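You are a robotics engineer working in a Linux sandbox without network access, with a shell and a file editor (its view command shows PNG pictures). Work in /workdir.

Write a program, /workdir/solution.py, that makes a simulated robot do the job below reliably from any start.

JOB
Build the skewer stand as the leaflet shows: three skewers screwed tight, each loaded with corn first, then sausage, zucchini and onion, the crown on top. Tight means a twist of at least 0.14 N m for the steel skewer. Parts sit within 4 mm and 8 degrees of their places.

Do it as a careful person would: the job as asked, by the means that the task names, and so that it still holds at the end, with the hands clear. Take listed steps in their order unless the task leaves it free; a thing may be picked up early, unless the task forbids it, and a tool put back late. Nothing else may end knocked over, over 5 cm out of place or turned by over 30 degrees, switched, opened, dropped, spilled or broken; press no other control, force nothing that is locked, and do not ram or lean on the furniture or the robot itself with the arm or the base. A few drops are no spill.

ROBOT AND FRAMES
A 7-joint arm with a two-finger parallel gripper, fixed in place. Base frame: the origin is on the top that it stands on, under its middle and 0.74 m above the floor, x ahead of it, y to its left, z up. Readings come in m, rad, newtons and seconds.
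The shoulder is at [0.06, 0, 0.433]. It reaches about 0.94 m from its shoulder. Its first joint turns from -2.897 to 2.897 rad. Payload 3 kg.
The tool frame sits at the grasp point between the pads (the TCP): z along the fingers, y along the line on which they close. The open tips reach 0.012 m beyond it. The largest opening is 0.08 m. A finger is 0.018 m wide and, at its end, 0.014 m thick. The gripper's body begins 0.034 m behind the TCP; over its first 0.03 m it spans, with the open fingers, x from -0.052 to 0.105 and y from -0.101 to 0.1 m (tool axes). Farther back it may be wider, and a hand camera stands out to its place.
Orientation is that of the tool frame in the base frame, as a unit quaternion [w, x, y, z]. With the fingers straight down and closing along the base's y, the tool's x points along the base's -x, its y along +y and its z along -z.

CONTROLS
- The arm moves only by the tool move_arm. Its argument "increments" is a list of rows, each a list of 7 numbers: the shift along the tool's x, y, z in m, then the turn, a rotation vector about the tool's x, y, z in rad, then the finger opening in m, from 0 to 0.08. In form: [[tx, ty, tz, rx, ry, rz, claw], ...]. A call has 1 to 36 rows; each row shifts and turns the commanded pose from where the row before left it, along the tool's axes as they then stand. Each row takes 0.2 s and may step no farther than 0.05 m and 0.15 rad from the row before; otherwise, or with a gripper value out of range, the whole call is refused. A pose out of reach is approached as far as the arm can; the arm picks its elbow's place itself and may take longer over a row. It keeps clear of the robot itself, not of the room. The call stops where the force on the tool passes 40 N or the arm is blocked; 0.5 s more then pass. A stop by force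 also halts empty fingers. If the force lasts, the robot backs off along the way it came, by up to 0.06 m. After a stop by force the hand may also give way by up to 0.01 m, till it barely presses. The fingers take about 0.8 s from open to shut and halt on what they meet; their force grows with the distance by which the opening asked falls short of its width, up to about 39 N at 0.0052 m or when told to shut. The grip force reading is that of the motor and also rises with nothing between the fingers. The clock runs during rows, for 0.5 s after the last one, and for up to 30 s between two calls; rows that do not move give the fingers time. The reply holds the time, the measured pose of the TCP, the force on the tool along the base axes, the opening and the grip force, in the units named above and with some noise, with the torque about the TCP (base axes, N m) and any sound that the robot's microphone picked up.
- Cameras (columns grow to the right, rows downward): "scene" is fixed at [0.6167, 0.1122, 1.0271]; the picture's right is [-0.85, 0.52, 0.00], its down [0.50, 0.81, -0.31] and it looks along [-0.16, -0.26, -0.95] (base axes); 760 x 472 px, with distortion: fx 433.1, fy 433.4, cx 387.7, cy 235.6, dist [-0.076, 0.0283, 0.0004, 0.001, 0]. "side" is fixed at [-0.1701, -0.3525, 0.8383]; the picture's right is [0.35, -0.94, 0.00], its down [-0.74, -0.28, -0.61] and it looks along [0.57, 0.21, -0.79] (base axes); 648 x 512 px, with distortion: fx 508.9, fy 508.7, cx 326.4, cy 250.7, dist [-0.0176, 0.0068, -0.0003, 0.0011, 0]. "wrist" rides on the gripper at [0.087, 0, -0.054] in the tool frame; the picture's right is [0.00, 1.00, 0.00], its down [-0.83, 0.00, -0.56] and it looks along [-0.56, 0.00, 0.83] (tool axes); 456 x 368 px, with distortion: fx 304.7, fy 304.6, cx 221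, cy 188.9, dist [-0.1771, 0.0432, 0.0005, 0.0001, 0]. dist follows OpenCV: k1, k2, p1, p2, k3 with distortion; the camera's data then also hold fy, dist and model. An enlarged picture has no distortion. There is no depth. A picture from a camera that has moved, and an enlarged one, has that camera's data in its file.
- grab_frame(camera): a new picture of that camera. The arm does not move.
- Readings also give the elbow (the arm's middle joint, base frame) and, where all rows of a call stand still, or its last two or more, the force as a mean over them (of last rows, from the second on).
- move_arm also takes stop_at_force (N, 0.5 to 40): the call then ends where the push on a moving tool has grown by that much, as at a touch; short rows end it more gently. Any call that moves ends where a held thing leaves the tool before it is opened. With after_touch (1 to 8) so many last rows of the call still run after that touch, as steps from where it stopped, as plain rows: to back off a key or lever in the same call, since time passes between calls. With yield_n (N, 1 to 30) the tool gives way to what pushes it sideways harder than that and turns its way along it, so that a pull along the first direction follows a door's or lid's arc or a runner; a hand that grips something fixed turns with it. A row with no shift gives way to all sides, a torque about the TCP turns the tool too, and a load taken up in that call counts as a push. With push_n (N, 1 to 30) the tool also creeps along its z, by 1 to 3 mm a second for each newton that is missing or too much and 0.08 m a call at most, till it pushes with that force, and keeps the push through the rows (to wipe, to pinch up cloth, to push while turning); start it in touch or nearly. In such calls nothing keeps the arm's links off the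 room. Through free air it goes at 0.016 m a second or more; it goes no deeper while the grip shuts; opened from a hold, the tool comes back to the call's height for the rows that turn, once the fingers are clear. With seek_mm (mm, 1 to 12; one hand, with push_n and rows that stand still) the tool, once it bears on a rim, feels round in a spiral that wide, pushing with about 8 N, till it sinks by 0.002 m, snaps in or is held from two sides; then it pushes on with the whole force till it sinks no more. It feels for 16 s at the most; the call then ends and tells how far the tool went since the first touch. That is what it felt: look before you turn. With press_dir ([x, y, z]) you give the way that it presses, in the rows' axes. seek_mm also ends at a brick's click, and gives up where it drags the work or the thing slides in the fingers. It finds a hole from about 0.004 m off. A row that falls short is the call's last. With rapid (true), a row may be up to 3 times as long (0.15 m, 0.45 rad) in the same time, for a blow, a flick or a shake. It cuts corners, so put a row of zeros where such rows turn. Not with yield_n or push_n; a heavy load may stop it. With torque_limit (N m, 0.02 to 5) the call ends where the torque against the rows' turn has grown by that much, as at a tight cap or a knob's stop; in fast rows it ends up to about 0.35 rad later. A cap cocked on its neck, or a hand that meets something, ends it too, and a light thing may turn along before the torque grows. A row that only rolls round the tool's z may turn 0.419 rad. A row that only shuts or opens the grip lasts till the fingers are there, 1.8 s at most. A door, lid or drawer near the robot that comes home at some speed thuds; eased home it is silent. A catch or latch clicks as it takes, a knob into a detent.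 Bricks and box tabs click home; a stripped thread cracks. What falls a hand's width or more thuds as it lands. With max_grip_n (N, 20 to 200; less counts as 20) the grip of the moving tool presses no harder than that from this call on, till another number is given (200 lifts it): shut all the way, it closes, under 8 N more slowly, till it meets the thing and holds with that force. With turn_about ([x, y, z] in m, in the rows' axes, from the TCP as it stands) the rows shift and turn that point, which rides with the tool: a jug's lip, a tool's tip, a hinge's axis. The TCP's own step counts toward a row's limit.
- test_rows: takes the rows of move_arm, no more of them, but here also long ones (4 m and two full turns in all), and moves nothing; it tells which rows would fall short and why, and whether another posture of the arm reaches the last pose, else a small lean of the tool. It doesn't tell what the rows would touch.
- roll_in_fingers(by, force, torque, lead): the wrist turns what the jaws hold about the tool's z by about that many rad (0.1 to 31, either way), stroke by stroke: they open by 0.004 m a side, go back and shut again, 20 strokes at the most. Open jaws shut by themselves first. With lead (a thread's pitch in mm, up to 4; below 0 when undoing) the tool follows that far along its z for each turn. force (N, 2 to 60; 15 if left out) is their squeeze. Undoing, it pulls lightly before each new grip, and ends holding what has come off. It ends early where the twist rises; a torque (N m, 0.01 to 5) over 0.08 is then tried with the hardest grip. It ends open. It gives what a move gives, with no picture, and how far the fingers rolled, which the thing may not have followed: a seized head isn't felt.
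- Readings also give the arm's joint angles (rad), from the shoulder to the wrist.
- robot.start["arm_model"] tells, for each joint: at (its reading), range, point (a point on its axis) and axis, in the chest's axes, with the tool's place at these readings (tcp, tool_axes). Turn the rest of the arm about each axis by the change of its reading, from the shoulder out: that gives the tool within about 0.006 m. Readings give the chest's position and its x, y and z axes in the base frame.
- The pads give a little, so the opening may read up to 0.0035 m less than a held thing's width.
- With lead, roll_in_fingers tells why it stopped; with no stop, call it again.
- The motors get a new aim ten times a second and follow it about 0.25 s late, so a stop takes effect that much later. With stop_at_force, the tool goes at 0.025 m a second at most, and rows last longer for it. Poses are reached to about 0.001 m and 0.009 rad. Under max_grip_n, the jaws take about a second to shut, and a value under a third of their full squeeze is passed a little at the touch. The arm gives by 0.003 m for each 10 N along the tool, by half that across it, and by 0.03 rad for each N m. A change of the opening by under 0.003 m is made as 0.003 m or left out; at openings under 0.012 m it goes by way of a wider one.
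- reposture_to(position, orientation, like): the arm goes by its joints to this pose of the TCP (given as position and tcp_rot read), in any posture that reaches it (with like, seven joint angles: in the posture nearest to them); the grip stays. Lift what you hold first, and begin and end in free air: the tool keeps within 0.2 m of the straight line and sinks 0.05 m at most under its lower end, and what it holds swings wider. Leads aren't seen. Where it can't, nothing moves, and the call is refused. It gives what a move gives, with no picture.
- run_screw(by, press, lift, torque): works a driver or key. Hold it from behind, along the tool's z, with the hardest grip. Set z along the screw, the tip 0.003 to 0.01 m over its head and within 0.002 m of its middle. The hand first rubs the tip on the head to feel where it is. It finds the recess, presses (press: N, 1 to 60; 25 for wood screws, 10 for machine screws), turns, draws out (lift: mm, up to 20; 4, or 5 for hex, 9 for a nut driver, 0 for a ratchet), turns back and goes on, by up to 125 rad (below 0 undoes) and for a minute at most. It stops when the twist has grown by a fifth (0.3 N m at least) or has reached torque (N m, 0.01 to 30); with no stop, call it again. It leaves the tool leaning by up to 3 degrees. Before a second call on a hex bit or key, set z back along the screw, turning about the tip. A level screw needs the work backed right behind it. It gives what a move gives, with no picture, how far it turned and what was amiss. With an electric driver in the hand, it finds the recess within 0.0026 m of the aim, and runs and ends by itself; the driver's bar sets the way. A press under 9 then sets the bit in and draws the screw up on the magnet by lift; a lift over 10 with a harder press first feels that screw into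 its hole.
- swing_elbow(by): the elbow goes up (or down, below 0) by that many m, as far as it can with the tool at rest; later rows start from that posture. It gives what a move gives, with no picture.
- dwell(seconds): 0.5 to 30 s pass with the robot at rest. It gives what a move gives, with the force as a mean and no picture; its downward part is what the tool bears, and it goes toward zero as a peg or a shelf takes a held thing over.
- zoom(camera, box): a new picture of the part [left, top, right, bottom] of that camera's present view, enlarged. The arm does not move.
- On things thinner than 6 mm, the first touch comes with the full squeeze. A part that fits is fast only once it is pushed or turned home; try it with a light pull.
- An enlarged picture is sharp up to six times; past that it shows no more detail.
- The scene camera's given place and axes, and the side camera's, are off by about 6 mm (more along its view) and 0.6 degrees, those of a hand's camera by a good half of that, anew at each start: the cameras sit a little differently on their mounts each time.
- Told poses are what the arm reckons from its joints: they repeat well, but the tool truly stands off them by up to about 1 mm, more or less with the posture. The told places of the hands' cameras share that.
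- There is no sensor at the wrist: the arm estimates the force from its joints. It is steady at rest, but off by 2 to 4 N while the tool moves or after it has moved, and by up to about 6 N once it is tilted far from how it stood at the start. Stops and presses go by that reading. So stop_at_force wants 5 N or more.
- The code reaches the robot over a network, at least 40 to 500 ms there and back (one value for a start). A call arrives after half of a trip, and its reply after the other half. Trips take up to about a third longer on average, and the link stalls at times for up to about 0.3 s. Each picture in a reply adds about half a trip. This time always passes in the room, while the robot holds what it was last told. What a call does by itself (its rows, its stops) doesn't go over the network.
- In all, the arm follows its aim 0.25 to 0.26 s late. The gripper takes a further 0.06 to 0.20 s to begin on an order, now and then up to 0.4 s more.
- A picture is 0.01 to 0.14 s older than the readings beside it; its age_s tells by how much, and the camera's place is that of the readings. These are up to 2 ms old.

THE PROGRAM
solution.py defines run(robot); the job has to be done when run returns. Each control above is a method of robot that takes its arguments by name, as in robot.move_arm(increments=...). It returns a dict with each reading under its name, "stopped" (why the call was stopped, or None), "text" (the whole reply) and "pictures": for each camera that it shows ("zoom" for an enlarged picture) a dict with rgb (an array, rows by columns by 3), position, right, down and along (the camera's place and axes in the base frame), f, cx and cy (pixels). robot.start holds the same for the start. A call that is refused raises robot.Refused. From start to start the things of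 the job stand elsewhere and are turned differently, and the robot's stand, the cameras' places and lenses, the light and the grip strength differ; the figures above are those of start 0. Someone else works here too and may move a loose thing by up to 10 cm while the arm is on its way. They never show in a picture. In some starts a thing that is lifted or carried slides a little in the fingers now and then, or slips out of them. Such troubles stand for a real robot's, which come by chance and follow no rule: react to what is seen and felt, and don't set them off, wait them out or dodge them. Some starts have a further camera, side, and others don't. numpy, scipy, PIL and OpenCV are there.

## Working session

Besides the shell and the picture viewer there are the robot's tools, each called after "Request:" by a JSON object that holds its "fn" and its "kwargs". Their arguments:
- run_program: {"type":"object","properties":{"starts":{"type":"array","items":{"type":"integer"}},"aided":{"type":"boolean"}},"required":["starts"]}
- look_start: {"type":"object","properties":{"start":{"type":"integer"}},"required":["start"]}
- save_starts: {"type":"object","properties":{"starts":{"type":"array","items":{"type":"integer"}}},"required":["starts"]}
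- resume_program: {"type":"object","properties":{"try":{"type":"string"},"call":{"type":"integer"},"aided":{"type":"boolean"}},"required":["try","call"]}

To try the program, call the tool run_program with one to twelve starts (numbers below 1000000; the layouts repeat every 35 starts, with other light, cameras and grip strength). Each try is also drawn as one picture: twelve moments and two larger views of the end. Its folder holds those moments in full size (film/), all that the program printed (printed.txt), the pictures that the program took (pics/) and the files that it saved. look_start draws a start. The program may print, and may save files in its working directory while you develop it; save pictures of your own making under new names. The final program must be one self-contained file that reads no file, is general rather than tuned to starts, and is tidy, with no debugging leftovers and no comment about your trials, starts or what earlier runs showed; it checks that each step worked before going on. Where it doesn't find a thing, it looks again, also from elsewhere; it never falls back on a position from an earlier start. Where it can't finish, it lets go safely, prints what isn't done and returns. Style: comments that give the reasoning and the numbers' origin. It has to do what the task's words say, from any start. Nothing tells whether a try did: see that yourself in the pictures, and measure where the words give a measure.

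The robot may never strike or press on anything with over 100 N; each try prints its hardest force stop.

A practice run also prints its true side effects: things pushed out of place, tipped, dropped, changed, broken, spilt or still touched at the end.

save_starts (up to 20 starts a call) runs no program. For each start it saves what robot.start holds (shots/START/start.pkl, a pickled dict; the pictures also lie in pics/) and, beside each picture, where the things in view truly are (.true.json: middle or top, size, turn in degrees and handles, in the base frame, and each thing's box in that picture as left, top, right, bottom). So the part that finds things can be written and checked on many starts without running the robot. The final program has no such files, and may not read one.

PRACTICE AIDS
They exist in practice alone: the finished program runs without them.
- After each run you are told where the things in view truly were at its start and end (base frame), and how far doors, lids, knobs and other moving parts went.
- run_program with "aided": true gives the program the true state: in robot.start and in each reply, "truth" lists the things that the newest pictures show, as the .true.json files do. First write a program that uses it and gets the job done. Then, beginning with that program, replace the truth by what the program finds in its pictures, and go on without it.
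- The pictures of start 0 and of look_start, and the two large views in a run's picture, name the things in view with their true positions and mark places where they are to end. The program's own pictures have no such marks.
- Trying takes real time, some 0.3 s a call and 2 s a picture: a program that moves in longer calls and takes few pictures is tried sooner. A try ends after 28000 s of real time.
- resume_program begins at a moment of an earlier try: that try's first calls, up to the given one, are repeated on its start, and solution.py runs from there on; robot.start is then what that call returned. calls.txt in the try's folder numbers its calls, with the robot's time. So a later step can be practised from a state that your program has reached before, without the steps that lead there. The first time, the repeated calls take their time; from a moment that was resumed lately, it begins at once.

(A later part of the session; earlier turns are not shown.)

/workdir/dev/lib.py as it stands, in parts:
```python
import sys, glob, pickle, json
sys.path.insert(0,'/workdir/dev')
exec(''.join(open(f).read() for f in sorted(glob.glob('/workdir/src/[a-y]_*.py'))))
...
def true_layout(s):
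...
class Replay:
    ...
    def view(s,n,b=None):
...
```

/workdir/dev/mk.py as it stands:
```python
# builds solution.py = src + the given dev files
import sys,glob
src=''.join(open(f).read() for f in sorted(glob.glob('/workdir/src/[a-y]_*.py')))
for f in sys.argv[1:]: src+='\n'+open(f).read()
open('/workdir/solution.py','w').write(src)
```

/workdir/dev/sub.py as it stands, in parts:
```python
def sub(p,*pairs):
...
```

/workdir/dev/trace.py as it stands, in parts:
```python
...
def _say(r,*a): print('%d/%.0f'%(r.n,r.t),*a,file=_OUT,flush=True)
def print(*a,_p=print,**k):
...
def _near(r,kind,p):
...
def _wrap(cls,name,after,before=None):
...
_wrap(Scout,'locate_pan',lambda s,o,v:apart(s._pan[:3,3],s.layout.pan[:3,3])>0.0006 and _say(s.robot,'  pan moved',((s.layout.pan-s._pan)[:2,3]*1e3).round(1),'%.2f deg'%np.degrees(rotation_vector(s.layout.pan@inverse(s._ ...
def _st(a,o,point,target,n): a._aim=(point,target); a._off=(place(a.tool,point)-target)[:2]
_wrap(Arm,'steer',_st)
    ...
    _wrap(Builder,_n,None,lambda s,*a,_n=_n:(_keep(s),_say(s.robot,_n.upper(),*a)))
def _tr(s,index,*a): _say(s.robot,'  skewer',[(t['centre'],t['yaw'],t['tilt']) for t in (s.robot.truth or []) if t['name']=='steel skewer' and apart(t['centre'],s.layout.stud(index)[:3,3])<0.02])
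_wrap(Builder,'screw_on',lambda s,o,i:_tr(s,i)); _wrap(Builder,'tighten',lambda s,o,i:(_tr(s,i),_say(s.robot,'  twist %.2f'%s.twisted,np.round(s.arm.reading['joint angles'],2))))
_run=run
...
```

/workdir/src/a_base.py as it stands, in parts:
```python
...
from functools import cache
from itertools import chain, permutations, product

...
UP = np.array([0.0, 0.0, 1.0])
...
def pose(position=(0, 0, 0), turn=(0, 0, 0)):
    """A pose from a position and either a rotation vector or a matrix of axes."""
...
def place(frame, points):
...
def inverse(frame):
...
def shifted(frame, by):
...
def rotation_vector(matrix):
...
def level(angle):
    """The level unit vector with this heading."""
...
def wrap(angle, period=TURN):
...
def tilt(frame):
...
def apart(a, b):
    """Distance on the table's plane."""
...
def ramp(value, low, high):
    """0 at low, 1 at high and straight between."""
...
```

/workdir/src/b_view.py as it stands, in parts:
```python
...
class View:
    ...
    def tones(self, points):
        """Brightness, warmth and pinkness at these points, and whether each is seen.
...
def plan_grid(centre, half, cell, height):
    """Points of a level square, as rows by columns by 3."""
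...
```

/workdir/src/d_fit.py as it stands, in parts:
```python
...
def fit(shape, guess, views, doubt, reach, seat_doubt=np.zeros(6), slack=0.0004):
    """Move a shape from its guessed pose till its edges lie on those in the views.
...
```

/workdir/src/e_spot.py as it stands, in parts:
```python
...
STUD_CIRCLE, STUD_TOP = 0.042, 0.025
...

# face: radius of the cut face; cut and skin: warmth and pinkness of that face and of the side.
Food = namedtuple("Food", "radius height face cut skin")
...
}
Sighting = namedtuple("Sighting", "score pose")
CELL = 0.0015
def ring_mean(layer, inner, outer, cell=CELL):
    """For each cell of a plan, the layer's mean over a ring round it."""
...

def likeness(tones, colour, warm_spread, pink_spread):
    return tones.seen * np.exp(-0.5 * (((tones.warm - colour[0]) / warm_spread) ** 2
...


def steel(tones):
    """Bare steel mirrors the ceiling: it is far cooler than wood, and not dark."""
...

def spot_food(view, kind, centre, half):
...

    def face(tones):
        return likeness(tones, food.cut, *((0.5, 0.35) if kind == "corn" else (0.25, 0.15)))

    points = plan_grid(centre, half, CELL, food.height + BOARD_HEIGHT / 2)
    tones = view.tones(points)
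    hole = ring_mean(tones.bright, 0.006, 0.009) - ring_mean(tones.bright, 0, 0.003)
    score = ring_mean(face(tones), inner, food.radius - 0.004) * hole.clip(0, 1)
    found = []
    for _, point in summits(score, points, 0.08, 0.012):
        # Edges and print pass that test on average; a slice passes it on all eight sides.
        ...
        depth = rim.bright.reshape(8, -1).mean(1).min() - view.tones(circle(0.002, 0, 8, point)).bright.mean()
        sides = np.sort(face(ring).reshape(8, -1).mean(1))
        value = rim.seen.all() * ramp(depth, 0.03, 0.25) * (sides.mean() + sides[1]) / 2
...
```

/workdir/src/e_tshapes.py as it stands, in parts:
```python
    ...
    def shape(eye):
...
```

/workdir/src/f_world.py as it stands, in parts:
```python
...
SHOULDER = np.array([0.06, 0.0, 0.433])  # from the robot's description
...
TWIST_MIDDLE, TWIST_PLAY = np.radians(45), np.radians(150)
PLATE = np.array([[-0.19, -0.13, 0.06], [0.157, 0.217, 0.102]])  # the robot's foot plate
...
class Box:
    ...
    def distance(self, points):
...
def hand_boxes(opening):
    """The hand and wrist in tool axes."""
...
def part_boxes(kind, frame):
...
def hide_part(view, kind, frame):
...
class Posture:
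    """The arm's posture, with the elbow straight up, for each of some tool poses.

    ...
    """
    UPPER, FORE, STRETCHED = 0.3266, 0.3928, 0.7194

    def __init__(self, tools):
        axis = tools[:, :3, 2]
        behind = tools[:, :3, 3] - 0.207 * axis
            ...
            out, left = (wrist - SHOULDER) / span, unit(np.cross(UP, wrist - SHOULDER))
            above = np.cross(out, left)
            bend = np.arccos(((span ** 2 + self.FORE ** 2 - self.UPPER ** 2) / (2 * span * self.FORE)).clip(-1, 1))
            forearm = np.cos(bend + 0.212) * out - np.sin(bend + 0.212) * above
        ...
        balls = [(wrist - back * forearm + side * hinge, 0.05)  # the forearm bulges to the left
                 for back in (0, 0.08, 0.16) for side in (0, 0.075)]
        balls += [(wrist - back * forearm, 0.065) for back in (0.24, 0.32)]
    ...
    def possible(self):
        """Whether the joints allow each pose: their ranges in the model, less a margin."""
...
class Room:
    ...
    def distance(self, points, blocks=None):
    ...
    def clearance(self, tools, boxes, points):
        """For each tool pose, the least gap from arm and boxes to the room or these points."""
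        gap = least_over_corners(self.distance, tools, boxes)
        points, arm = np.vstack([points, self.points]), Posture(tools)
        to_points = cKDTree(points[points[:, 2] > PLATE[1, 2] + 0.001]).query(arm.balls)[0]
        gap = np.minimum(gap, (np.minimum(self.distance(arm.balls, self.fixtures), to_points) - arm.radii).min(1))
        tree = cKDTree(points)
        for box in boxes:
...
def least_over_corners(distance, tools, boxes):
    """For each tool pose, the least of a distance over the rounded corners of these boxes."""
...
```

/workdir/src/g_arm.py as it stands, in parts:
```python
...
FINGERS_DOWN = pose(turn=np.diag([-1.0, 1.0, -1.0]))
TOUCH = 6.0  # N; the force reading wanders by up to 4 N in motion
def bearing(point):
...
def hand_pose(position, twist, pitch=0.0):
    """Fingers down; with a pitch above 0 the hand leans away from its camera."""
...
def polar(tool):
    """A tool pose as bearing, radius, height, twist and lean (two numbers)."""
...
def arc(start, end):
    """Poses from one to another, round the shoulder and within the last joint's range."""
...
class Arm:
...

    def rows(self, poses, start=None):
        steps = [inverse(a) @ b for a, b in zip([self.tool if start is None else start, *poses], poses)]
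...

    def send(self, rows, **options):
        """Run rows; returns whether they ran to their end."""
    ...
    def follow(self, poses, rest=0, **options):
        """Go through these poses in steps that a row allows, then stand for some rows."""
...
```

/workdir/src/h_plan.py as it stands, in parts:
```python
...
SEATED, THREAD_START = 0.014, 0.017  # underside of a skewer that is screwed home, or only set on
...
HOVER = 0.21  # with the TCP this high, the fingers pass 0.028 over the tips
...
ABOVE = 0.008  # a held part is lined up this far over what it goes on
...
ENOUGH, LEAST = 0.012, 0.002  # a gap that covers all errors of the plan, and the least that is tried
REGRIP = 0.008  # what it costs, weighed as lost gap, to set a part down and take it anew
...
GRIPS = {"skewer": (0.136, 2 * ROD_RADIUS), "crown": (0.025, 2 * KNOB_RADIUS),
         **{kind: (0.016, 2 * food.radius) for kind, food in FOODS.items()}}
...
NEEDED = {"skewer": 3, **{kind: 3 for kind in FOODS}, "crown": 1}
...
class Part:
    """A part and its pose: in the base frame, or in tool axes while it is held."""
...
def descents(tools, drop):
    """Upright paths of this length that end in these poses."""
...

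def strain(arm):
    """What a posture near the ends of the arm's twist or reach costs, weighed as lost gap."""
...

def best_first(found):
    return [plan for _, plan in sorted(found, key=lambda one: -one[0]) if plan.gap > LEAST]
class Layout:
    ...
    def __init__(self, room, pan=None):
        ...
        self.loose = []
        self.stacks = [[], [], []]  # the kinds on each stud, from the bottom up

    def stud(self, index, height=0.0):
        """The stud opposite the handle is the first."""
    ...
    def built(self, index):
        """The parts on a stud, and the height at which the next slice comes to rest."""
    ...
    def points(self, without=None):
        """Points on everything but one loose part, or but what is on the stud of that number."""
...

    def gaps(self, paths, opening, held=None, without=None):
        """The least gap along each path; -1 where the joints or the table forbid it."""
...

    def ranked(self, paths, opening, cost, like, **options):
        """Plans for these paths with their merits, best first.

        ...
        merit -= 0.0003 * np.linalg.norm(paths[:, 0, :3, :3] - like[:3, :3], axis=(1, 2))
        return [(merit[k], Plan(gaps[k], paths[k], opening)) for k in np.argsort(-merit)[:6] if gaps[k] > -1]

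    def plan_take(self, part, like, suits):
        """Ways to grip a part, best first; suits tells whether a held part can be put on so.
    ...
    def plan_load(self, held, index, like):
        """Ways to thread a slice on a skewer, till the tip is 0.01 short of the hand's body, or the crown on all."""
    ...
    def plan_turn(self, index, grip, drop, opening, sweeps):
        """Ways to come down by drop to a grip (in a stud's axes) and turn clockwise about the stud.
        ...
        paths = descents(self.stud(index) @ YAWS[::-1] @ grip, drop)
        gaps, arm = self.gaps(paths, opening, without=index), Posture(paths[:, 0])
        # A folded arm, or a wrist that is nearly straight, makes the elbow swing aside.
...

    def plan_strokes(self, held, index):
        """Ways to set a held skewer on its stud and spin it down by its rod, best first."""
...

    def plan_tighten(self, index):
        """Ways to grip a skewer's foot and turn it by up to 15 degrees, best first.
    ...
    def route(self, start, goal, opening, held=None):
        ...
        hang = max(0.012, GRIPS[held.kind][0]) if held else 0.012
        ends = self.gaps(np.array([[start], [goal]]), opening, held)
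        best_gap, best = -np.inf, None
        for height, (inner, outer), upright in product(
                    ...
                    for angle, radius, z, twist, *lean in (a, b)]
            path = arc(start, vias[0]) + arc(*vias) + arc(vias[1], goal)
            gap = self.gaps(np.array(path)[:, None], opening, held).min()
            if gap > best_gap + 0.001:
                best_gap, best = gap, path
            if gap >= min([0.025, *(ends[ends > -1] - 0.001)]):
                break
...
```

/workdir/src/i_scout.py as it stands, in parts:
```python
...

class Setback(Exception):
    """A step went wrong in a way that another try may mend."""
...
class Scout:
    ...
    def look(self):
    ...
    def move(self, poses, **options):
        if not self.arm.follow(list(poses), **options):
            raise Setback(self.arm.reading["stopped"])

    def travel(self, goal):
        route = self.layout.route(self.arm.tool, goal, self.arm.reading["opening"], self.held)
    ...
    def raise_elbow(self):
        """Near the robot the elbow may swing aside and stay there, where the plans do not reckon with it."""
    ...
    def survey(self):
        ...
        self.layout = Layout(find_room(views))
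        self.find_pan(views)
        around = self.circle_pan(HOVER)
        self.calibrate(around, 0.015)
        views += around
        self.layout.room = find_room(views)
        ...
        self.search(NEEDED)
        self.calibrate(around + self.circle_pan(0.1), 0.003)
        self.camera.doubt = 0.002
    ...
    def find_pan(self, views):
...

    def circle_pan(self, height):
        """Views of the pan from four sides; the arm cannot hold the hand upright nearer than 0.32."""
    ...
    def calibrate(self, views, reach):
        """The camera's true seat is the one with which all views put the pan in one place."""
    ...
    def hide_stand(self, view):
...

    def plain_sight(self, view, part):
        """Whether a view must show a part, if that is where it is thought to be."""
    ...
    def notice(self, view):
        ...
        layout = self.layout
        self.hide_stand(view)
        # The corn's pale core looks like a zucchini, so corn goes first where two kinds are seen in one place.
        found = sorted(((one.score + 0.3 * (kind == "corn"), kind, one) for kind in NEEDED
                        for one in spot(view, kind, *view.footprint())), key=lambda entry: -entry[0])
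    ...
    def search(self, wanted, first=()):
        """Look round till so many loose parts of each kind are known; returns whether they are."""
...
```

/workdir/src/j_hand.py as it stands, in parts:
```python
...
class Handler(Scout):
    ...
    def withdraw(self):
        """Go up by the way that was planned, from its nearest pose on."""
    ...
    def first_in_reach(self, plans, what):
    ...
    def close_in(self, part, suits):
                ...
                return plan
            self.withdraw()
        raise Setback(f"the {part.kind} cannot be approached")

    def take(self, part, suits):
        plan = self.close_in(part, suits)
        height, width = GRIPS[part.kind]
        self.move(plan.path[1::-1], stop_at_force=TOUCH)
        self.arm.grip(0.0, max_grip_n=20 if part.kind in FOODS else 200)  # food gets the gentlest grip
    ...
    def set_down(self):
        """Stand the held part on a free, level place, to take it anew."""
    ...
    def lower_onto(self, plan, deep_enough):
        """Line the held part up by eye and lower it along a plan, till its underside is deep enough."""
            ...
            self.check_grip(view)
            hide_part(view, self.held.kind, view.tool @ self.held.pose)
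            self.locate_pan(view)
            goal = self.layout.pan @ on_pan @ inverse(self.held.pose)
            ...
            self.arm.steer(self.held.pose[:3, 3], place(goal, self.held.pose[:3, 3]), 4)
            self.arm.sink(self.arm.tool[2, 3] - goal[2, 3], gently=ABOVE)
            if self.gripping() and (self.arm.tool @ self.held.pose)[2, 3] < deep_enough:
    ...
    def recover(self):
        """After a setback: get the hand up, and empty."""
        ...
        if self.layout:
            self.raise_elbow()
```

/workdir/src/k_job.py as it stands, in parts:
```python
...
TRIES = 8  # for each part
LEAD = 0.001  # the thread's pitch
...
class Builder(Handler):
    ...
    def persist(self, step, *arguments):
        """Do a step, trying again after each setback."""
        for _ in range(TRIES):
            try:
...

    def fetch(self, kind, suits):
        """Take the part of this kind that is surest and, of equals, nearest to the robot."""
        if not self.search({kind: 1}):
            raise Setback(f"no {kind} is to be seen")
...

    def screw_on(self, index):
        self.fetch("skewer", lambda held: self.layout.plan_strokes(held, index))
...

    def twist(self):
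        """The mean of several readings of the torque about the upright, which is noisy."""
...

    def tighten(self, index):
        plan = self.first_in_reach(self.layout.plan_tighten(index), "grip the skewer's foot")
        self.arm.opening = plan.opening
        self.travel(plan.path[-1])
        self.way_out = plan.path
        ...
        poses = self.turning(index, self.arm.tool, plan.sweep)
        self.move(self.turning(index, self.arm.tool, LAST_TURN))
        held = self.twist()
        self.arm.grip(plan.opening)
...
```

View /workdir/pics/v.png

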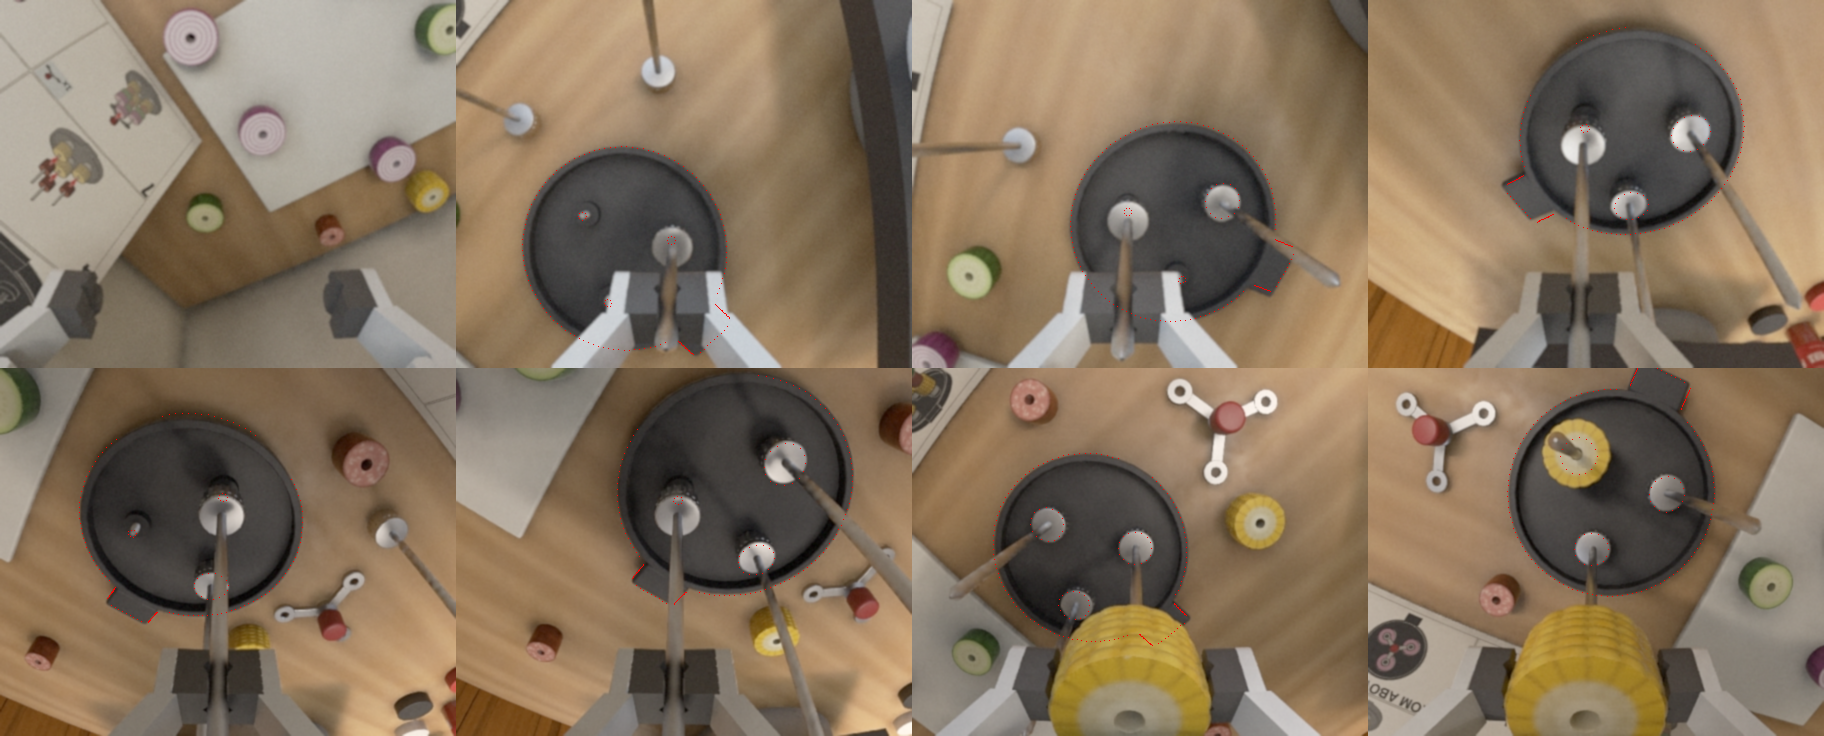

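```bash
cd /workdir; cat > /tmp/ed1.py <<'E'
import sys; sys.path.insert(0,'/workdir/dev')
from sub import sub
sub('src/e_spot.py',
('# face: radius','Sighting ='),'''# face: radius of the cut face; warm and pink: the range of that face's colour, from near and far.
Food = namedtuple("Food", "radius height face warm pink")
FOODS = {  # in the leaflet's order
    "corn": Food(0.023, 0.028, 0.0212, (0.45, 1.5), (-1.5, -0.55)),
    "sausage": Food(0.016, 0.026, 0.016, (-0.1, 0.1), (0.3, 0.4)),
    "zucchini": Food(0.0215, 0.022, 0.0211, (-0.38, -0.25), (-0.19, -0.11)),
    "onion": Food(0.023, 0.024, 0.0217, (-0.6, -0.45), (0.22, 0.3)),
}
''',
('def likeness','def steel'),'''def likeness(tones, food):
    """How well tones fit a food's cut face: 1 within its range, and falling off outside."""
    warm, pink = tones.warm - tones.warm.clip(*food.warm), tones.pink - tones.pink.clip(*food.pink)
    return tones.seen * np.exp(-0.5 * ((warm / 0.19) ** 2 + (pink / 0.115) ** 2))


''',
('\n    def face(tones)','    points = plan_grid(centre, half, CELL, food.height'),'',
'ring_mean(face(tones),','ring_mean(likeness(tones, food),',
'np.sort(face(ring)','np.sort(likeness(ring, food)')
sub('src/g_arm.py',
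('    def rows(self','    def send'),'''    def rows(self, poses, start=None, openings=None):
        """The robot rounds each row to four decimals, so each row makes up for those before it."""
        reached, rows = self.tool if start is None else start, []
        for goal, opening in zip(poses, openings or repeat(self.opening)):
            step = inverse(reached) @ goal
            row = np.r_[step[:3, 3], rotation_vector(step), opening].round(4)
            reached = reached @ pose(row[:3], row[3:6])
            rows.append(row.tolist())
        return rows

''')
sub('src/a_base.py','chain, permutations, product','chain, permutations, product, repeat')
sub('src/f_world.py',
('    """The arm\'s posture','    UPPER, FORE'),'''    """The arm's posture for each of some tool poses, with the elbow up or swung to the left.

    The lengths are those of the arm's model: 0.327 from shoulder to elbow, 0.393 on to the
    wrist, 0.088 across to the last joint and 0.207 along that to the TCP. The forearm's own
    axis runs 0.212 rad steeper than the line from elbow to wrist.
    """
''',
'def __init__(self, tools):\n        axis','def __init__(self, tools, swing=0.0):\n        axis',
'            above = np.cross(out, left)\n','''            above = np.cos(swing) * np.cross(out, left) + np.sin(swing) * left
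            left = np.cross(above, out)
''',
'for back in (0, 0.08, 0.16) for side in (0, 0.075)]','for back in (0, 0.08, 0.16) for side in (0, 0.04, 0.08)]',
('        points, arm = np.vstack([points, self.points])','        tree = cKDTree(points)'),'''        points = np.vstack([points, self.points])
        tall = cKDTree(points[points[:, 2] > PLATE[1, 2] + 0.001])
        for swing in (-0.1, 0.3):  # the arm picks its elbow's place itself, mostly between these
            arm = Posture(tools, swing)
            to_arm = np.minimum(self.distance(arm.balls, self.fixtures), tall.query(arm.balls)[0]) - arm.radii
            gap = np.minimum(gap, to_arm.min(1))
''')
sub('src/h_plan.py',
'        self.stacks = [[], [], []]  # the kinds on each stud, from the bottom up\n','''        self.stacks = [[], [], []]  # the kinds on each stud, from the bottom up
        self.bumps = []  # tool poses at which the arm met something that no plan foresaw
''',
('    def gaps(self','    def ranked'),'''    def gaps(self, paths, opening, held=None, without=None, joints=True):
        """The least gap along each path; -1 where the table or, if asked, the joints forbid it."""
        hand, count = hand_boxes(opening), paths.shape[1]
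        free = least_over_corners(self.room.headroom, paths[:, 0], hand) > 0.0015
        if joints:
            free &= Posture(paths.reshape(-1, 4, 4)).possible().reshape(-1, count).all(1)
        gaps = np.full(len(paths), -1.0)
        if free.any():
            boxes = hand + (part_boxes(held.kind, held.pose) if held else [])
            tools = paths[free].reshape(-1, 4, 4)
            gaps[free] = self.room.clearance(tools, boxes, self.points(without)).reshape(-1, count).min(1)
        return gaps

    def merits(self, paths, gaps):
        """How good paths are. A gap counts in full up to ENOUGH; all else is weighed as lost gap."""
        arm, ends = Posture(paths[:, 0]), paths[:, 0]
        merit = np.minimum(gaps, ENOUGH) + 0.1 * gaps
        merit -= 0.003 * ramp(abs(wrap(arm.twist - TWIST_MIDDLE)), TWIST_PLAY - 0.5, TWIST_PLAY)
        merit -= 0.006 * (ramp(arm.span, 0.69, arm.STRETCHED) + ramp(arm.span, 0.26, 0.22))
        # A folded arm, or a wrist that is nearly straight, makes the elbow swing far aside.
        merit -= 0.003 * ramp(arm.span, 0.34, 0.22) + 0.003 * ramp(arm.wrist_bend, 0.6, 0.0)
        for bump in self.bumps:
            merit -= 0.01 * ramp(apart(ends[:, :3, 3], bump[:3, 3]), 0.1, 0.05) * ramp(turn_between(ends, bump), 0.8, 0)
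        return merit

''',
('        """Plans for these paths with their merits','        return [(merit[k]'),'''        """The best plans for these paths, with their merits. Between equals, little turning from like wins."""
        gaps = self.gaps(paths, opening, **options)
        merit = self.merits(paths, gaps) - cost - 0.0003 * turn_between(paths[:, 0], like)
''',
('def strain(arm)','def best_first'),'''def turn_between(tools, other):
    return Rotation.from_matrix(tools[:, :3, :3] @ other[:3, :3].T).magnitude()


''',
('        gaps, arm = self.gaps(paths, opening, without=index)','        found = []\n        for sweep'),'''        gaps = self.gaps(paths, opening, without=index)
        ease = self.merits(paths, gaps)
''',
('        ends = self.gaps(np.array([[start]','        best_gap, best = -np.inf'),'''        ends = self.gaps(np.array([[start], [goal]]), opening, held, joints=False)
''',
('            path = arc(start, vias[0])','            if gap > best_gap'),'''            legs = arc(start, vias[0]), arc(*vias) + arc(vias[1], goal)
            # Wherever the hand is, it must get away: the first leg need only get no nearer to anything.
            first, rest = (self.gaps(np.array(leg)[:, None], opening, held, joints=leg is legs[1]).min() for leg in legs)
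            gap, path = min(rest, first + max(0, 2 * LEAST - ends[0])), legs[0] + legs[1]
''',
'min([0.025, *(ends[ends > -1] - 0.001)])','max(min(0.025, *(ends - 0.001)), 2 * LEAST)')
sub('src/i_scout.py',
'''        if not self.arm.follow(list(poses), **options):
''','''        if not self.arm.follow(list(poses), **options):
            if self.layout:
                self.layout.bumps.append(self.arm.tool)
''',
('        self.find_pan(views)\n','        views += around'),'''        self.find_pan(views)
        around = self.circle_pan(HOVER)
        self.fit_pan(around, SEAT_DOUBT)
''',
'self.calibrate(around + self.circle_pan(0.1), 0.003)','self.fit_pan(around + self.circle_pan(0.1), SEAT_DOUBT)',
('    def circle_pan','    def plain_sight'),'''    def circle_pan(self, height, count=4):
        """Views of the pan from up to four sides; the arm cannot hold the hand upright nearer than 0.33."""
        middle = self.layout.pan[:3, 3]
        middle = middle + max(0, 0.33 - apart(middle, SHOULDER)) * level(bearing(middle))
        twists = sorted((-1.0, 0.3, 1.6, 2.9), key=lambda twist: abs(twist - polar(self.arm.tool)[3]))[:count]
        views = []
        for twist in sorted(twists, reverse=bool(polar(self.arm.tool)[3] > np.mean(twists))):
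            top = max(height, HOVER)
            path = descents(hand_pose(middle + height * UP, twist)[None], top - height)
            if self.layout.gaps(path, 0.08, self.held)[0] > ENOUGH:
                self.travel(path[0, -1])
                self.move(path[0, :1], rest=2)
                views.append(self.hide_known(self.look()))
                self.move(path[0, -1:])
        return views

    def fit_pan(self, views, seat_doubt=np.zeros(6)):
        """Measure the pan in several views. The camera's true seat is the one with which they agree."""
        if not views:
            raise Setback("the hand cannot get over the pan")
        pan = self.layout.pan
        for doubt, reach, share in ((0.004, 0.015, 1), (0.0013, 0.003, 0.6)):
            pan, support, _ = fit(pan_shape, pan, views, (doubt, doubt, 0, 0, 0, 10 * doubt), reach, share * seat_doubt)
        if support < 0.65:
            raise Setback("the pan is not where it was")
        self.layout.pan = pan

    def follow_pan(self):
        """The pan is loose: measure it anew after work on it, and search for it if it has gone."""
        height = HOVER + (GRIPS[self.held.kind][0] if self.held else 0)
        views = self.circle_pan(height, 2)
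        try:
            self.fit_pan(views)
        except Setback:
            self.find_pan([self.look()])
            self.fit_pan(self.circle_pan(height))

    def hide_known(self, view):
        """Leave what stands on the pan and what the hand holds out of a view."""
        parts = [part for index in range(3) for part in self.layout.built(index)[0]]
        for part in parts + ([Part(self.held.kind, view.tool @ self.held.pose)] if self.held else []):
            hide_part(view, part.kind, part.pose)
        return view

''',
'        self.hide_stand(view)\n        # The corn','        self.hide_known(view)\n        # The corn',
'''        self.hide_stand(view)
        found = fit(pan_shape, self.layout.pan, [view], (0.001, 0.001, 0, 0, 0, 0.002), 0.003)
''','''        found = fit(pan_shape, self.layout.pan, [self.hide_known(view)], (0.001, 0.001, 0, 0, 0, 0.005), 0.003)
''',
'class Setback','''# How far the hand camera may sit from its told place, by the robot's description.
SEAT_DOUBT = np.array([0.003, 0.003, 0.007, 0.006, 0.006, 0.006])


class Setback''')
sub('src/j_hand.py',
'            hide_part(view, self.held.kind, view.tool @ self.held.pose)\n','',
'gently=ABOVE)','gently=2.5 * ABOVE)',
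('        self.withdraw()\n        if self.held:\n            self.set_down()',None),'''        self.withdraw()
        if self.camera.doubt < 0.005:
            self.raise_elbow()
            self.follow_pan()
        if self.held:
            self.set_down()
''')
sub('src/k_job.py',
('        for _ in range(TRIES):','    def fetch'),'''        for attempt in range(TRIES):
            try:
                if attempt:
                    self.recover()
                return step(*arguments)
            except (Setback, self.robot.Refused) as why:
                reason = why
                print(f"Trying again: {why}")
        raise Setback(reason)

''',
'''        if not self.search({kind: 1}):''','''        self.raise_elbow()
        if not self.search({kind: 1}):''',
('    def screw_on','    def twist'),'''    def set_on(self, index):
        """Set a skewer on its stud. Returns the plan for turning it, with the fingers still on its rod."""
        self.fetch("skewer", lambda held: self.layout.plan_strokes(index, held))
        plan = self.first_in_reach(self.layout.plan_strokes(index, self.held), "screw the skewer on")
        down = plan._replace(path=np.array([shifted(plan.path[0], -0.004 * UP), plan.path[-1]]))
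        self.lower_onto(down, (THREAD_START + STUD_TOP) / 2)
        self.held = None
        self.layout.stacks[index].append("skewer")
        return plan

    def reach_rod(self, index):
        """Put the open fingers round the rod of a skewer that is on its stud. Returns the plan for turning it."""
        plan = self.first_in_reach(self.layout.plan_strokes(index), "grip the skewer's rod")
        self.arm.opening = plan.opening
        self.travel(plan.path[-1])
        self.way_out = plan.path
        self.move(plan.path[::-1], stop_at_force=TOUCH)
        return plan

    def screw_on(self, index):
        plan = self.reach_rod(index) if self.layout.stacks[index] else self.set_on(index)
        start = self.arm.tool
        self.way_out = descents(start[None], HOVER - start[2, 3])[0]
        # Each stroke returns the way it went, so the fingers find the rod where they left
        # it. Only an upright hand turns quickly without straying.
        step = 0.3 if tilt(start) > np.pi - 0.05 else 0.14
        there = [start, *self.turning(index, start, plan.sweep, step, LEAD)]
        there, back = there + there[-1:] * 2, there[::-1] + there[:1] * 2
        rows = self.arm.rows(there + back, start, [0.0] * len(there) + [plan.opening] * len(back))
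        self.arm.opening = plan.opening
        for _ in range(int(np.ceil(SPIN / plan.sweep))):
            if not self.arm.send(rows, rapid=True):
                raise Setback(self.arm.reading["stopped"])
        self.withdraw()

''',
'''    def tighten(self, index):
''','''    def tighten(self, index):
        self.raise_elbow()
        self.follow_pan()
''',
'''        self.move(self.turning(index, self.arm.tool, LAST_TURN))
''','''        turn = self.turning(index, self.arm.tool, LAST_TURN, 0.03)
        self.felt = not self.arm.follow(turn, torque_limit=0.14)
        self.felt = self.felt and np.degrees(LAST_TURN - turn_between(turn[-1][None], self.arm.tool)[0]).round(1)
        self.move(turn[-1:])
''')
sub('src/h_plan.py',
('    def plan_strokes','    def plan_tighten'),'''    def plan_strokes(self, index, held=None):
        """Ways to spin a skewer down by its rod, best first: one that is held, or that is on its stud."""
        height = GRIPS["skewer"][0]
        grips = [inverse(held.pose)] if held else [
            pose(height * UP) @ FINGERS_DOWN @ pose(turn=(0, pitch, 0)) for pitch in (0, 0.3, 0.45, 0.6)]
        drop = STUD_TOP + ABOVE - THREAD_START if held else HOVER - height - THREAD_START
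        return best_first([one for grip in grips for one in self.plan_turn(
            index, pose(THREAD_START * UP) @ grip, drop, 0.02, range(8, 37, 4))])

''')
sub('dev/trace.py',"'  twist %.2f'%s.twisted,","'  twist %.2f felt %s'%(s.twisted,s.felt),",
"def _st(a,o","""_wrap(Scout,'follow_pan',lambda s,o:_say(s.robot,'  follow_pan',((s.layout.pan-s._pan0)[:2,3]*1e3).round(1),'%.2f deg'%np.degrees(rotation_vector(s.layout.pan@inverse(s._pan0))[2]),_near(s.robot,'pan',place(s.layout.pan,(0.0117,0,0.013)))),lambda s:setattr(s,'_pan0',s.layout.pan))
def _st(a,o""",
"def _tr(s,index,*a): _say(s.robot,'  skewer',[(t['centre'],t['yaw'],t['tilt'])","def _tr(s,index,*a): _say(s.robot,'  skewer',[(t['centre'][2],t['yaw'],t['tilt'])")
E
python3 /tmp/ed1.py; cd dev; OMP_NUM_THREADS=1 python3 t26.py 2>&1 | head -16; cat t21.py; cat t23.py
```

```text
corn 0 17 warm [0.9  0.92 1.13 1.22 1.23] pink [-1.17 -1.16 -1.12 -0.92 -0.88] score [0.84 1.   1.  ]
corn 0.2 81 warm [0.47 0.65 0.91 1.05 1.12] pink [-1.1  -1.04 -0.93 -0.7  -0.52] score [0.7 1.  1. ]
corn 0.36 17 warm [0.49 0.63 0.7  0.99 1.06] pink [-1.01 -0.97 -0.78 -0.74 -0.63] score [0.87 0.99 1.  ]
corn 0.5 78 warm [0.45 0.5  0.6  0.72 0.77] pink [-0.84 -0.77 -0.67 -0.58 -0.53] score [0.48 0.79 1.  ]
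sausage 0 3 warm [-0.03 -0.03 -0.01  0.03  0.04] pink [0.34 0.34 0.35 0.38 0.38] score [0.96 0.97 0.99]
sausage 0.2 106 warm [-0.09 -0.07 -0.03  0.03  0.13] pink [0.31 0.32 0.35 0.38 0.39] score [0.88 0.98 0.99]
sausage 0.36 16 warm [-0.08 -0.08 -0.03  0.06  0.13] pink [0.32 0.33 0.36 0.38 0.38] score [0.93 0.97 1.  ]
sausage 0.5 73 warm [-0.09 -0.07 -0.05 -0.    0.07] pink [0.3  0.32 0.35 0.37 0.38] score [0.81 1.   1.  ]
zucchini 0 4 warm [-0.39 -0.37 -0.29 -0.26 -0.26] pink [-0.14 -0.14 -0.13 -0.12 -0.12] score [1. 1. 1.]
zucchini 0.2 109 warm [-0.38 -0.36 -0.31 -0.27 -0.26] pink [-0.17 -0.16 -0.14 -0.12 -0.09] score [0.97 1.   1.  ]
zucchini 0.36 20 warm [-0.37 -0.33 -0.29 -0.26 -0.24] pink [-0.17 -0.17 -0.14 -0.13 -0.1 ] score [0.37 0.99 1.  ]
zucchini 0.5 79 warm [-0.37 -0.35 -0.3  -0.26 -0.21] pink [-0.19 -0.18 -0.15 -0.12 -0.1 ] score [0.83 0.99 1.  ]
onion 0 4 warm [-0.57 -0.57 -0.51 -0.46 -0.45] pink [0.26 0.26 0.29 0.3  0.3 ] score [0.98 0.98 0.99]
onion 0.2 109 warm [-0.6  -0.54 -0.51 -0.46 -0.44] pink [0.22 0.23 0.25 0.26 0.27] score [1. 1. 1.]
onion 0.36 14 warm [-0.58 -0.52 -0.48 -0.45 -0.45] pink [0.18 0.24 0.25 0.26 0.27] score [0.33 0.98 1.  ]
onion 0.5 70 warm [-0.54 -0.53 -0.5  -0.47 -0.44] pink [0.22 0.23 0.25 0.26 0.27] score [0.91 1.   1.  ]
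from lib import *
import time
from itertools import permutations
for s in range(35):
    lay=true_layout(s); like=hand_pose((0.4,0,0.3),0); t0=time.time()
    loose=lay.loose; lay.loose=[p for p in loose if p.kind!='skewer']
    def tg(order):
        out=[]; lay.stacks=[[],[],[]]
        for i in order:
            p=lay.plan_tighten(i); out.append(p[0].gap if p else -1); lay.stacks[i]=['skewer']
        return out
    R={o:tg(o) for o in permutations(range(3))}; o=max(R,key=lambda o:min(R[o]))
    lay.loose=loose; withloose=tg(o); lay.stacks=[[],[],[]]
    lay.loose=[p for p in loose if p.kind!='skewer']
    st=[]
    for i in o:
        best=None
        for pitch in (0,0.15,0.3,0.45,0.6):
            p=lay.plan_strokes(Part('skewer',inverse(pose(0.136*UP)@FINGERS_DOWN@pose(turn=(0,pitch,0)))),i)
            if p: st.append('p%.2f g%d sw%.1f'%(pitch,p[0].gap*1e3,p[0].sweep)); break
        else: st.append('NONE')
        lay.stacks[i]=['skewer']
    lay.stacks=[['skewer',*FOODS] for _ in range(3)]; cr=[]
    for pitch in (0,0.15,0.3,0.45):
        p=lay.plan_load(Part('crown',inverse(pose(0.025*UP)@FINGERS_DOWN@pose(turn=(0,pitch,0)))),None,like); cr.append(int(p[0].gap*1e3) if p else -1)
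    print(s,'r',[round(float(apart(lay.stud(i)[:3,3],SHOULDER)),2) for i in o],'tight',(np.array(R[o])*1e3).astype(int),(np.array(withloose)*1e3).astype(int),st,'crown',cr,round(time.time()-t0,1))
from lib import *
import time
class R: pass
for s in (26,5,19,24,1):
    log,cam,pan=quick(s); sc=Scout.__new__(Scout); sc.camera=cam; sc.held=None
    V=[e['view'] for e in log if e['tag'] in('survey','pan')]; t0=time.time()
    sc.layout=Layout(find_room(V)); t1=time.time(); sc.find_pan(V); t2=time.time()
    print(s,'pan err',(sc.layout.pan-pan)[:2,3].round(3)); sc.layout.pan=pan
    for v in V: sc.notice(v)
    t3=time.time(); T=true_layout(s).loose
    print({k:[(round(float(p.belief),1),int(1e3*min([apart(p.spot,q.spot) for q in T if q.kind==k]+[1]))) for p in sc.layout.loose if p.kind==k] for k in NEEDED},np.round([t1-t0,t2-t1,t3-t2],1))
    for p in sc.places_to_search([])[:9]:
        v=sc.layout.vantage(p,[]); print(None if v is None else polar(v).round(2)[1:],end=' ')
    print(time.time()-t3, sc.layout.free_places(pan[:3,3])[:2])
```

```bash
cd /workdir/dev; sed -i "s/lay.plan_strokes(Part('skewer',inverse(pose(0.136\*UP)@FINGERS_DOWN@pose(turn=(0,pitch,0)))),i)/lay.plan_strokes(i,Part('skewer',inverse(pose(0.136*UP)@FINGERS_DOWN@pose(turn=(0,pitch,0)))))/" t21.py; sed -i '/for p in sc.places_to_search/,$d' t23.py; (OMP_NUM_THREADS=1 python3 t23.py > /tmp/t23.txt 2>&1 &) ; OMP_NUM_THREADS=1 timeout 550 python3 t21.py | cut -c1-190; cat /tmp/t23.txt | cut -c1-330
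```

```text
0 r [0.3, 0.37, 0.35] tight [16 14 14] [16  9 14] ['p0.15 g30 sw1.6', 'p0.00 g16 sw4.2', 'p0.00 g16 sw4.2'] crown [7, 8, 8, 7] 1.4
1 r [0.37, 0.44, 0.4] tight [17 14 14] [17 14 14] ['p0.00 g30 sw4.2', 'p0.00 g16 sw4.2', 'p0.00 g16 sw4.2'] crown [7, 8, 8, 7] 1.4
2 r [0.33, 0.4, 0.39] tight [17 14 14] [17 14 14] ['p0.00 g30 sw4.2', 'p0.00 g16 sw4.2', 'p0.00 g16 sw4.2'] crown [7, 8, 8, 7] 1.4
3 r [0.35, 0.43, 0.4] tight [17 14 14] [17 14 14] ['p0.00 g30 sw4.2', 'p0.00 g16 sw4.2', 'p0.00 g16 sw4.2'] crown [7, 8, 8, 7] 1.4
4 r [0.29, 0.35, 0.35] tight [17 14 14] [17 12 14] ['p0.15 g30 sw1.6', 'p0.00 g16 sw4.2', 'p0.00 g16 sw4.2'] crown [7, 8, 8, 7] 1.3
5 r [0.25, 0.3, 0.32] tight [16 14 14] [16  9 14] ['p0.45 g30 sw1.0', 'p0.00 g16 sw4.2', 'p0.00 g16 sw4.2'] crown [-1, 8, 7, 7] 1.3
6 r [0.36, 0.43, 0.39] tight [17 14 14] [17 14 14] ['p0.00 g30 sw4.2', 'p0.00 g16 sw4.2', 'p0.00 g16 sw4.2'] crown [7, 8, 8, 7] 1.4
7 r [0.37, 0.45, 0.42] tight [17 14 14] [17 14 14] ['p0.00 g30 sw4.2', 'p0.00 g16 sw4.2', 'p0.00 g16 sw4.2'] crown [7, 8, 8, 7] 1.5
8 r [0.37, 0.43, 0.43] tight [17 14 14] [17 14 14] ['p0.00 g30 sw4.2', 'p0.00 g16 sw4.2', 'p0.00 g16 sw4.2'] crown [6, 8, 8, 7] 1.5
9 r [0.38, 0.45, 0.42] tight [17 14 14] [17 14 14] ['p0.00 g30 sw4.2', 'p0.00 g16 sw4.2', 'p0.00 g16 sw4.2'] crown [7, 8, 8, 7] 1.6
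10 r [0.37, 0.44, 0.42] tight [17 14 14] [17 14 14] ['p0.00 g30 sw4.2', 'p0.00 g16 sw4.2', 'p0.00 g16 sw4.2'] crown [7, 8, 8, 7] 1.6
11 r [0.4, 0.48, 0.45] tight [17 14 14] [17 14 14] ['p0.00 g30 sw4.2', 'p0.00 g16 sw4.2', 'p0.00 g16 sw4.2'] crown [7, 8, 8, 7] 1.7
12 r [0.38, 0.46, 0.43] tight [17 14 14] [17 14 14] ['p0.00 g30 sw4.2', 'p0.00 g16 sw4.2', 'p0.00 g16 sw4.2'] crown [7, 8, 8, 7] 1.7
13 r [0.35, 0.43, 0.4] tight [17 14 14] [17 14 14] ['p0.00 g30 sw4.2', 'p0.00 g16 sw4.2', 'p0.00 g16 sw4.2'] crown [7, 8, 8, 7] 1.6
14 r [0.42, 0.49, 0.49] tight [17 14 14] [17 14 14] ['p0.00 g30 sw4.2', 'p0.00 g16 sw4.2', 'p0.00 g16 sw4.2'] crown [6, 8, 8, 7] 1.7
15 r [0.28, 0.35, 0.31] tight [16 14 14] [16  9 14] ['p0.15 g30 sw1.6', 'p0.00 g16 sw4.2', 'p0.00 g16 sw4.2'] crown [7, 8, 8, 7] 1.6
16 r [0.4, 0.47, 0.44] tight [17 14 14] [17 14 14] ['p0.00 g30 sw4.2', 'p0.00 g16 sw4.2', 'p0.00 g16 sw4.2'] crown [6, 8, 8, 7] 1.7
17 r [0.39, 0.46, 0.43] tight [17 14 14] [17 14 14] ['p0.00 g30 sw4.2', 'p0.00 g16 sw4.2', 'p0.00 g16 sw4.2'] crown [7, 8, 8, 7] 1.7
18 r [0.35, 0.42, 0.39] tight [17 14 10] [17 14 10] ['p0.00 g30 sw4.2', 'p0.00 g16 sw4.2', 'p0.00 g16 sw4.2'] crown [7, 8, 8, 7] 1.6
19 r [0.39, 0.46, 0.45] tight [17 14 13] [17 13 13] ['p0.00 g30 sw4.2', 'p0.00 g16 sw4.2', 'p0.00 g16 sw4.2'] crown [7, 8, 8, 7] 1.7
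20 r [0.33, 0.4, 0.38] tight [17 14 14] [17 14 14] ['p0.00 g30 sw4.2', 'p0.00 g16 sw4.2', 'p0.00 g16 sw4.2'] crown [7, 8, 8, 7] 1.5
21 r [0.38, 0.46, 0.43] tight [17 14 14] [17  9 14] ['p0.00 g30 sw4.2', 'p0.00 g16 sw4.2', 'p0.00 g16 sw4.2'] crown [7, 8, 8, 7] 1.6
22 r [0.35, 0.42, 0.4] tight [17 14 14] [17 14 14] ['p0.00 g30 sw4.2', 'p0.00 g16 sw4.2', 'p0.00 g16 sw4.2'] crown [7, 8, 8, 7] 1.5
23 r [0.36, 0.44, 0.41] tight [17 14 14] [17 14 14] ['p0.00 g30 sw4.2', 'p0.00 g16 sw4.2', 'p0.00 g16 sw4.2'] crown [7, 8, 8, 7] 1.5
24 r [0.27, 0.35, 0.33] tight [16 14 14] [16 14 14] ['p0.30 g30 sw1.0', 'p0.00 g16 sw4.2', 'p0.00 g16 sw4.2'] crown [7, 8, 8, 7] 1.4
25 r [0.34, 0.4, 0.4] tight [17 14 14] [17  9 14] ['p0.00 g30 sw4.2', 'p0.00 g16 sw4.2', 'p0.00 g16 sw4.2'] crown [7, 8, 8, 7] 1.5
26 r [0.38, 0.45, 0.44] tight [17 14 14] [17 14 14] ['p0.00 g30 sw4.2', 'p0.00 g16 sw4.2', 'p0.00 g16 sw4.2'] crown [7, 8, 8, 7] 1.5
27 r [0.39, 0.47, 0.44] tight [17 14 14] [17 14 14] ['p0.00 g30 sw4.2', 'p0.00 g16 sw4.2', 'p0.00 g16 sw4.2'] crown [7, 8, 8, 7] 1.5
28 r [0.33, 0.4, 0.36] tight [16 14 14] [16 14 14] ['p0.00 g30 sw4.2', 'p0.00 g16 sw4.2', 'p0.00 g16 sw4.2'] crown [7, 8, 8, 7] 1.5
29 r [0.35, 0.42, 0.39] tight [17 14 14] [17 14 14] ['p0.00 g30 sw4.2', 'p0.00 g16 sw4.2', 'p0.00 g16 sw4.2'] crown [7, 8, 8, 7] 1.5
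30 r [0.42, 0.49, 0.46] tight [17 14 14] [17 14 14] ['p0.00 g30 sw4.2', 'p0.00 g16 sw4.2', 'p0.00 g16 sw4.2'] crown [7, 8, 8, 7] 1.6
31 r [0.38, 0.46, 0.43] tight [17 14 14] [17 14 14] ['p0.00 g30 sw4.2', 'p0.00 g16 sw4.2', 'p0.00 g16 sw4.2'] crown [7, 8, 8, 7] 1.6
32 r [0.35, 0.42, 0.39] tight [17 14 14] [17 14 14] ['p0.00 g30 sw4.2', 'p0.00 g16 sw4.2', 'p0.00 g16 sw4.2'] crown [7, 8, 8, 7] 1.6
33 r [0.32, 0.39, 0.38] tight [17 14 14] [17 14 14] ['p0.00 g30 sw4.2', 'p0.00 g16 sw4.2', 'p0.00 g16 sw4.2'] crown [7, 8, 8, 7] 1.5
34 r [0.27, 0.29, 0.34] tight [16 14 14] [16 14 14] ['p0.30 g30 sw1.0', 'p0.15 g15 sw1.6', 'p0.00 g16 sw4.2'] crown [-1, 8, 7, 7] 1.5
26 pan err [ 0.001 -0.   ]
{'skewer': [(1.0, 1), (1.0, 1), (1.0, 84)], 'corn': [(1.0, 5), (1.0, 3), (0.3, 4)], 'sausage': [(1.0, 5), (1.0, 9), (1.0, 4)], 'zucchini': [(1.0, 1), (1.0, 3), (1.0, 8)], 'onion': [(1.0, 5), (1.0, 4), (1.0, 6), (0.1, 229), (0.1, 193)], 'crown': [(1.0, 7), (0.2, 404), (0.2, 262)]} [1.3 0.2 3.4]
5 pan err [ 0.001 -0.001]
{'skewer': [(1.0, 5), (1.0, 3), (1.0, 101), (0.5, 295), (0.0, 241)], 'corn': [(1.0, 2), (1.0, 8), (0.2, 3)], 'sausage': [(1.0, 2), (1.0, 3), (0.5, 4)], 'zucchini': [(1.0, 7), (1.0, 4), (0.7, 5)], 'onion': [(1.0, 6), (1.0, 5), (0.7, 2), (0.1, 255)], 'crown': [(1.0, 1)]} [1.3 0.2 3.1]
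19 pan err [ 0. -0.]
{'skewer': [(1.0, 116), (1.0, 3), (1.0, 2), (0.4, 268), (0.1, 477), (0.0, 170)], 'corn': [(1.0, 4), (1.0, 0), (0.8, 10)], 'sausage': [(1.0, 1), (1.0, 2), (1.0, 5)], 'zucchini': [(1.0, 2), (1.0, 7), (0.6, 3)], 'onion': [(1.0, 5), (1.0, 4), (0.9, 4)], 'crown': [(1.0, 3), (0.0, 576), (0.1, 409), (0.3, 234), (0.1, 26)]} [1.4 0.2 3.4
24 pan err [-0. -0.]
{'skewer': [(1.0, 2), (1.0, 0), (0.3, 171), (0.1, 436)], 'corn': [(1.0, 3), (1.0, 1), (1.0, 1)], 'sausage': [(1.0, 2), (1.0, 8), (1.0, 2)], 'zucchini': [(0.0, 368), (1.0, 8), (1.0, 3), (1.0, 9), (0.0, 289), (0.0, 352)], 'onion': [(1.0, 1), (1.0, 5), (0.6, 5)], 'crown': [(1.0, 3), (0.2, 217), (0.2, 252), (0.0, 21)]} [1.6 0.2 3.6]
1 pan err [-0.     0.002]
{'skewer': [(0.9, 91), (1.0, 2), (1.0, 4)], 'corn': [(1.0, 4), (1.0, 7), (1.0, 2)], 'sausage': [(1.0, 3), (1.0, 5), (1.0, 8)], 'zucchini': [(1.0, 6), (1.0, 2), (1.0, 3)], 'onion': [(1.0, 3), (1.0, 7), (1.0, 2)], 'crown': [(1.0, 1), (0.1, 573), (0.0, 522), (0.1, 21), (0.0, 373)]} [1.5 0.2 3.7]
```

```bash
cd /workdir/dev; cat > t9.py <<'E'
from lib import *
import time
for s in ([int(a) for a in sys.argv[1:]] or range(35)):
    lay=true_layout(s); like=hand_pose((0.4,0,0.3),0); t0=time.time(); out=[]
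    for kind in NEEDED:
        for k in range(3 if kind!='crown' else 1):
            parts=sorted((p for p in lay.loose if p.kind==kind),key=lambda p:apart(p.spot,SHOULDER))
            if not parts: lay.stacks[k].append(kind); continue
            part=parts[0]
            suits=(lambda h:lay.plan_strokes(k,h)) if kind=='skewer' else (lambda h:lay.plan_load(h,k,like))
            P=lay.plan_take(part,like,suits)
            if not P or P[0].gap<0.008 or not suits(Part(kind,inverse(P[0].path[0])@part.pose)):
                out.append('%s r%.3f c%s %s'%(kind,apart(part.spot,SHOULDER),place(inverse(lay.room.corner),part.spot)[:2].round(3),'NONE' if not P else 'g%.0f lean%.2f%s'%(P[0].gap*1e3,np.pi-tilt(P[0].path[0]),'' if suits(Part(kind,inverse(P[0].path[0])@part.pose)) else ' REGRIP')))
            lay.loose.remove(part)
            if kind!='crown': lay.stacks[k].append(kind)
    print(s,out,'%.0fs'%(time.time()-t0),flush=True)
E
(OMP_NUM_THREADS=1 nohup python3 t9.py > /tmp/t9.txt 2>&1 &); cd ..; python3 dev/mk.py dev/trace.py
```

```text
(no output)
```

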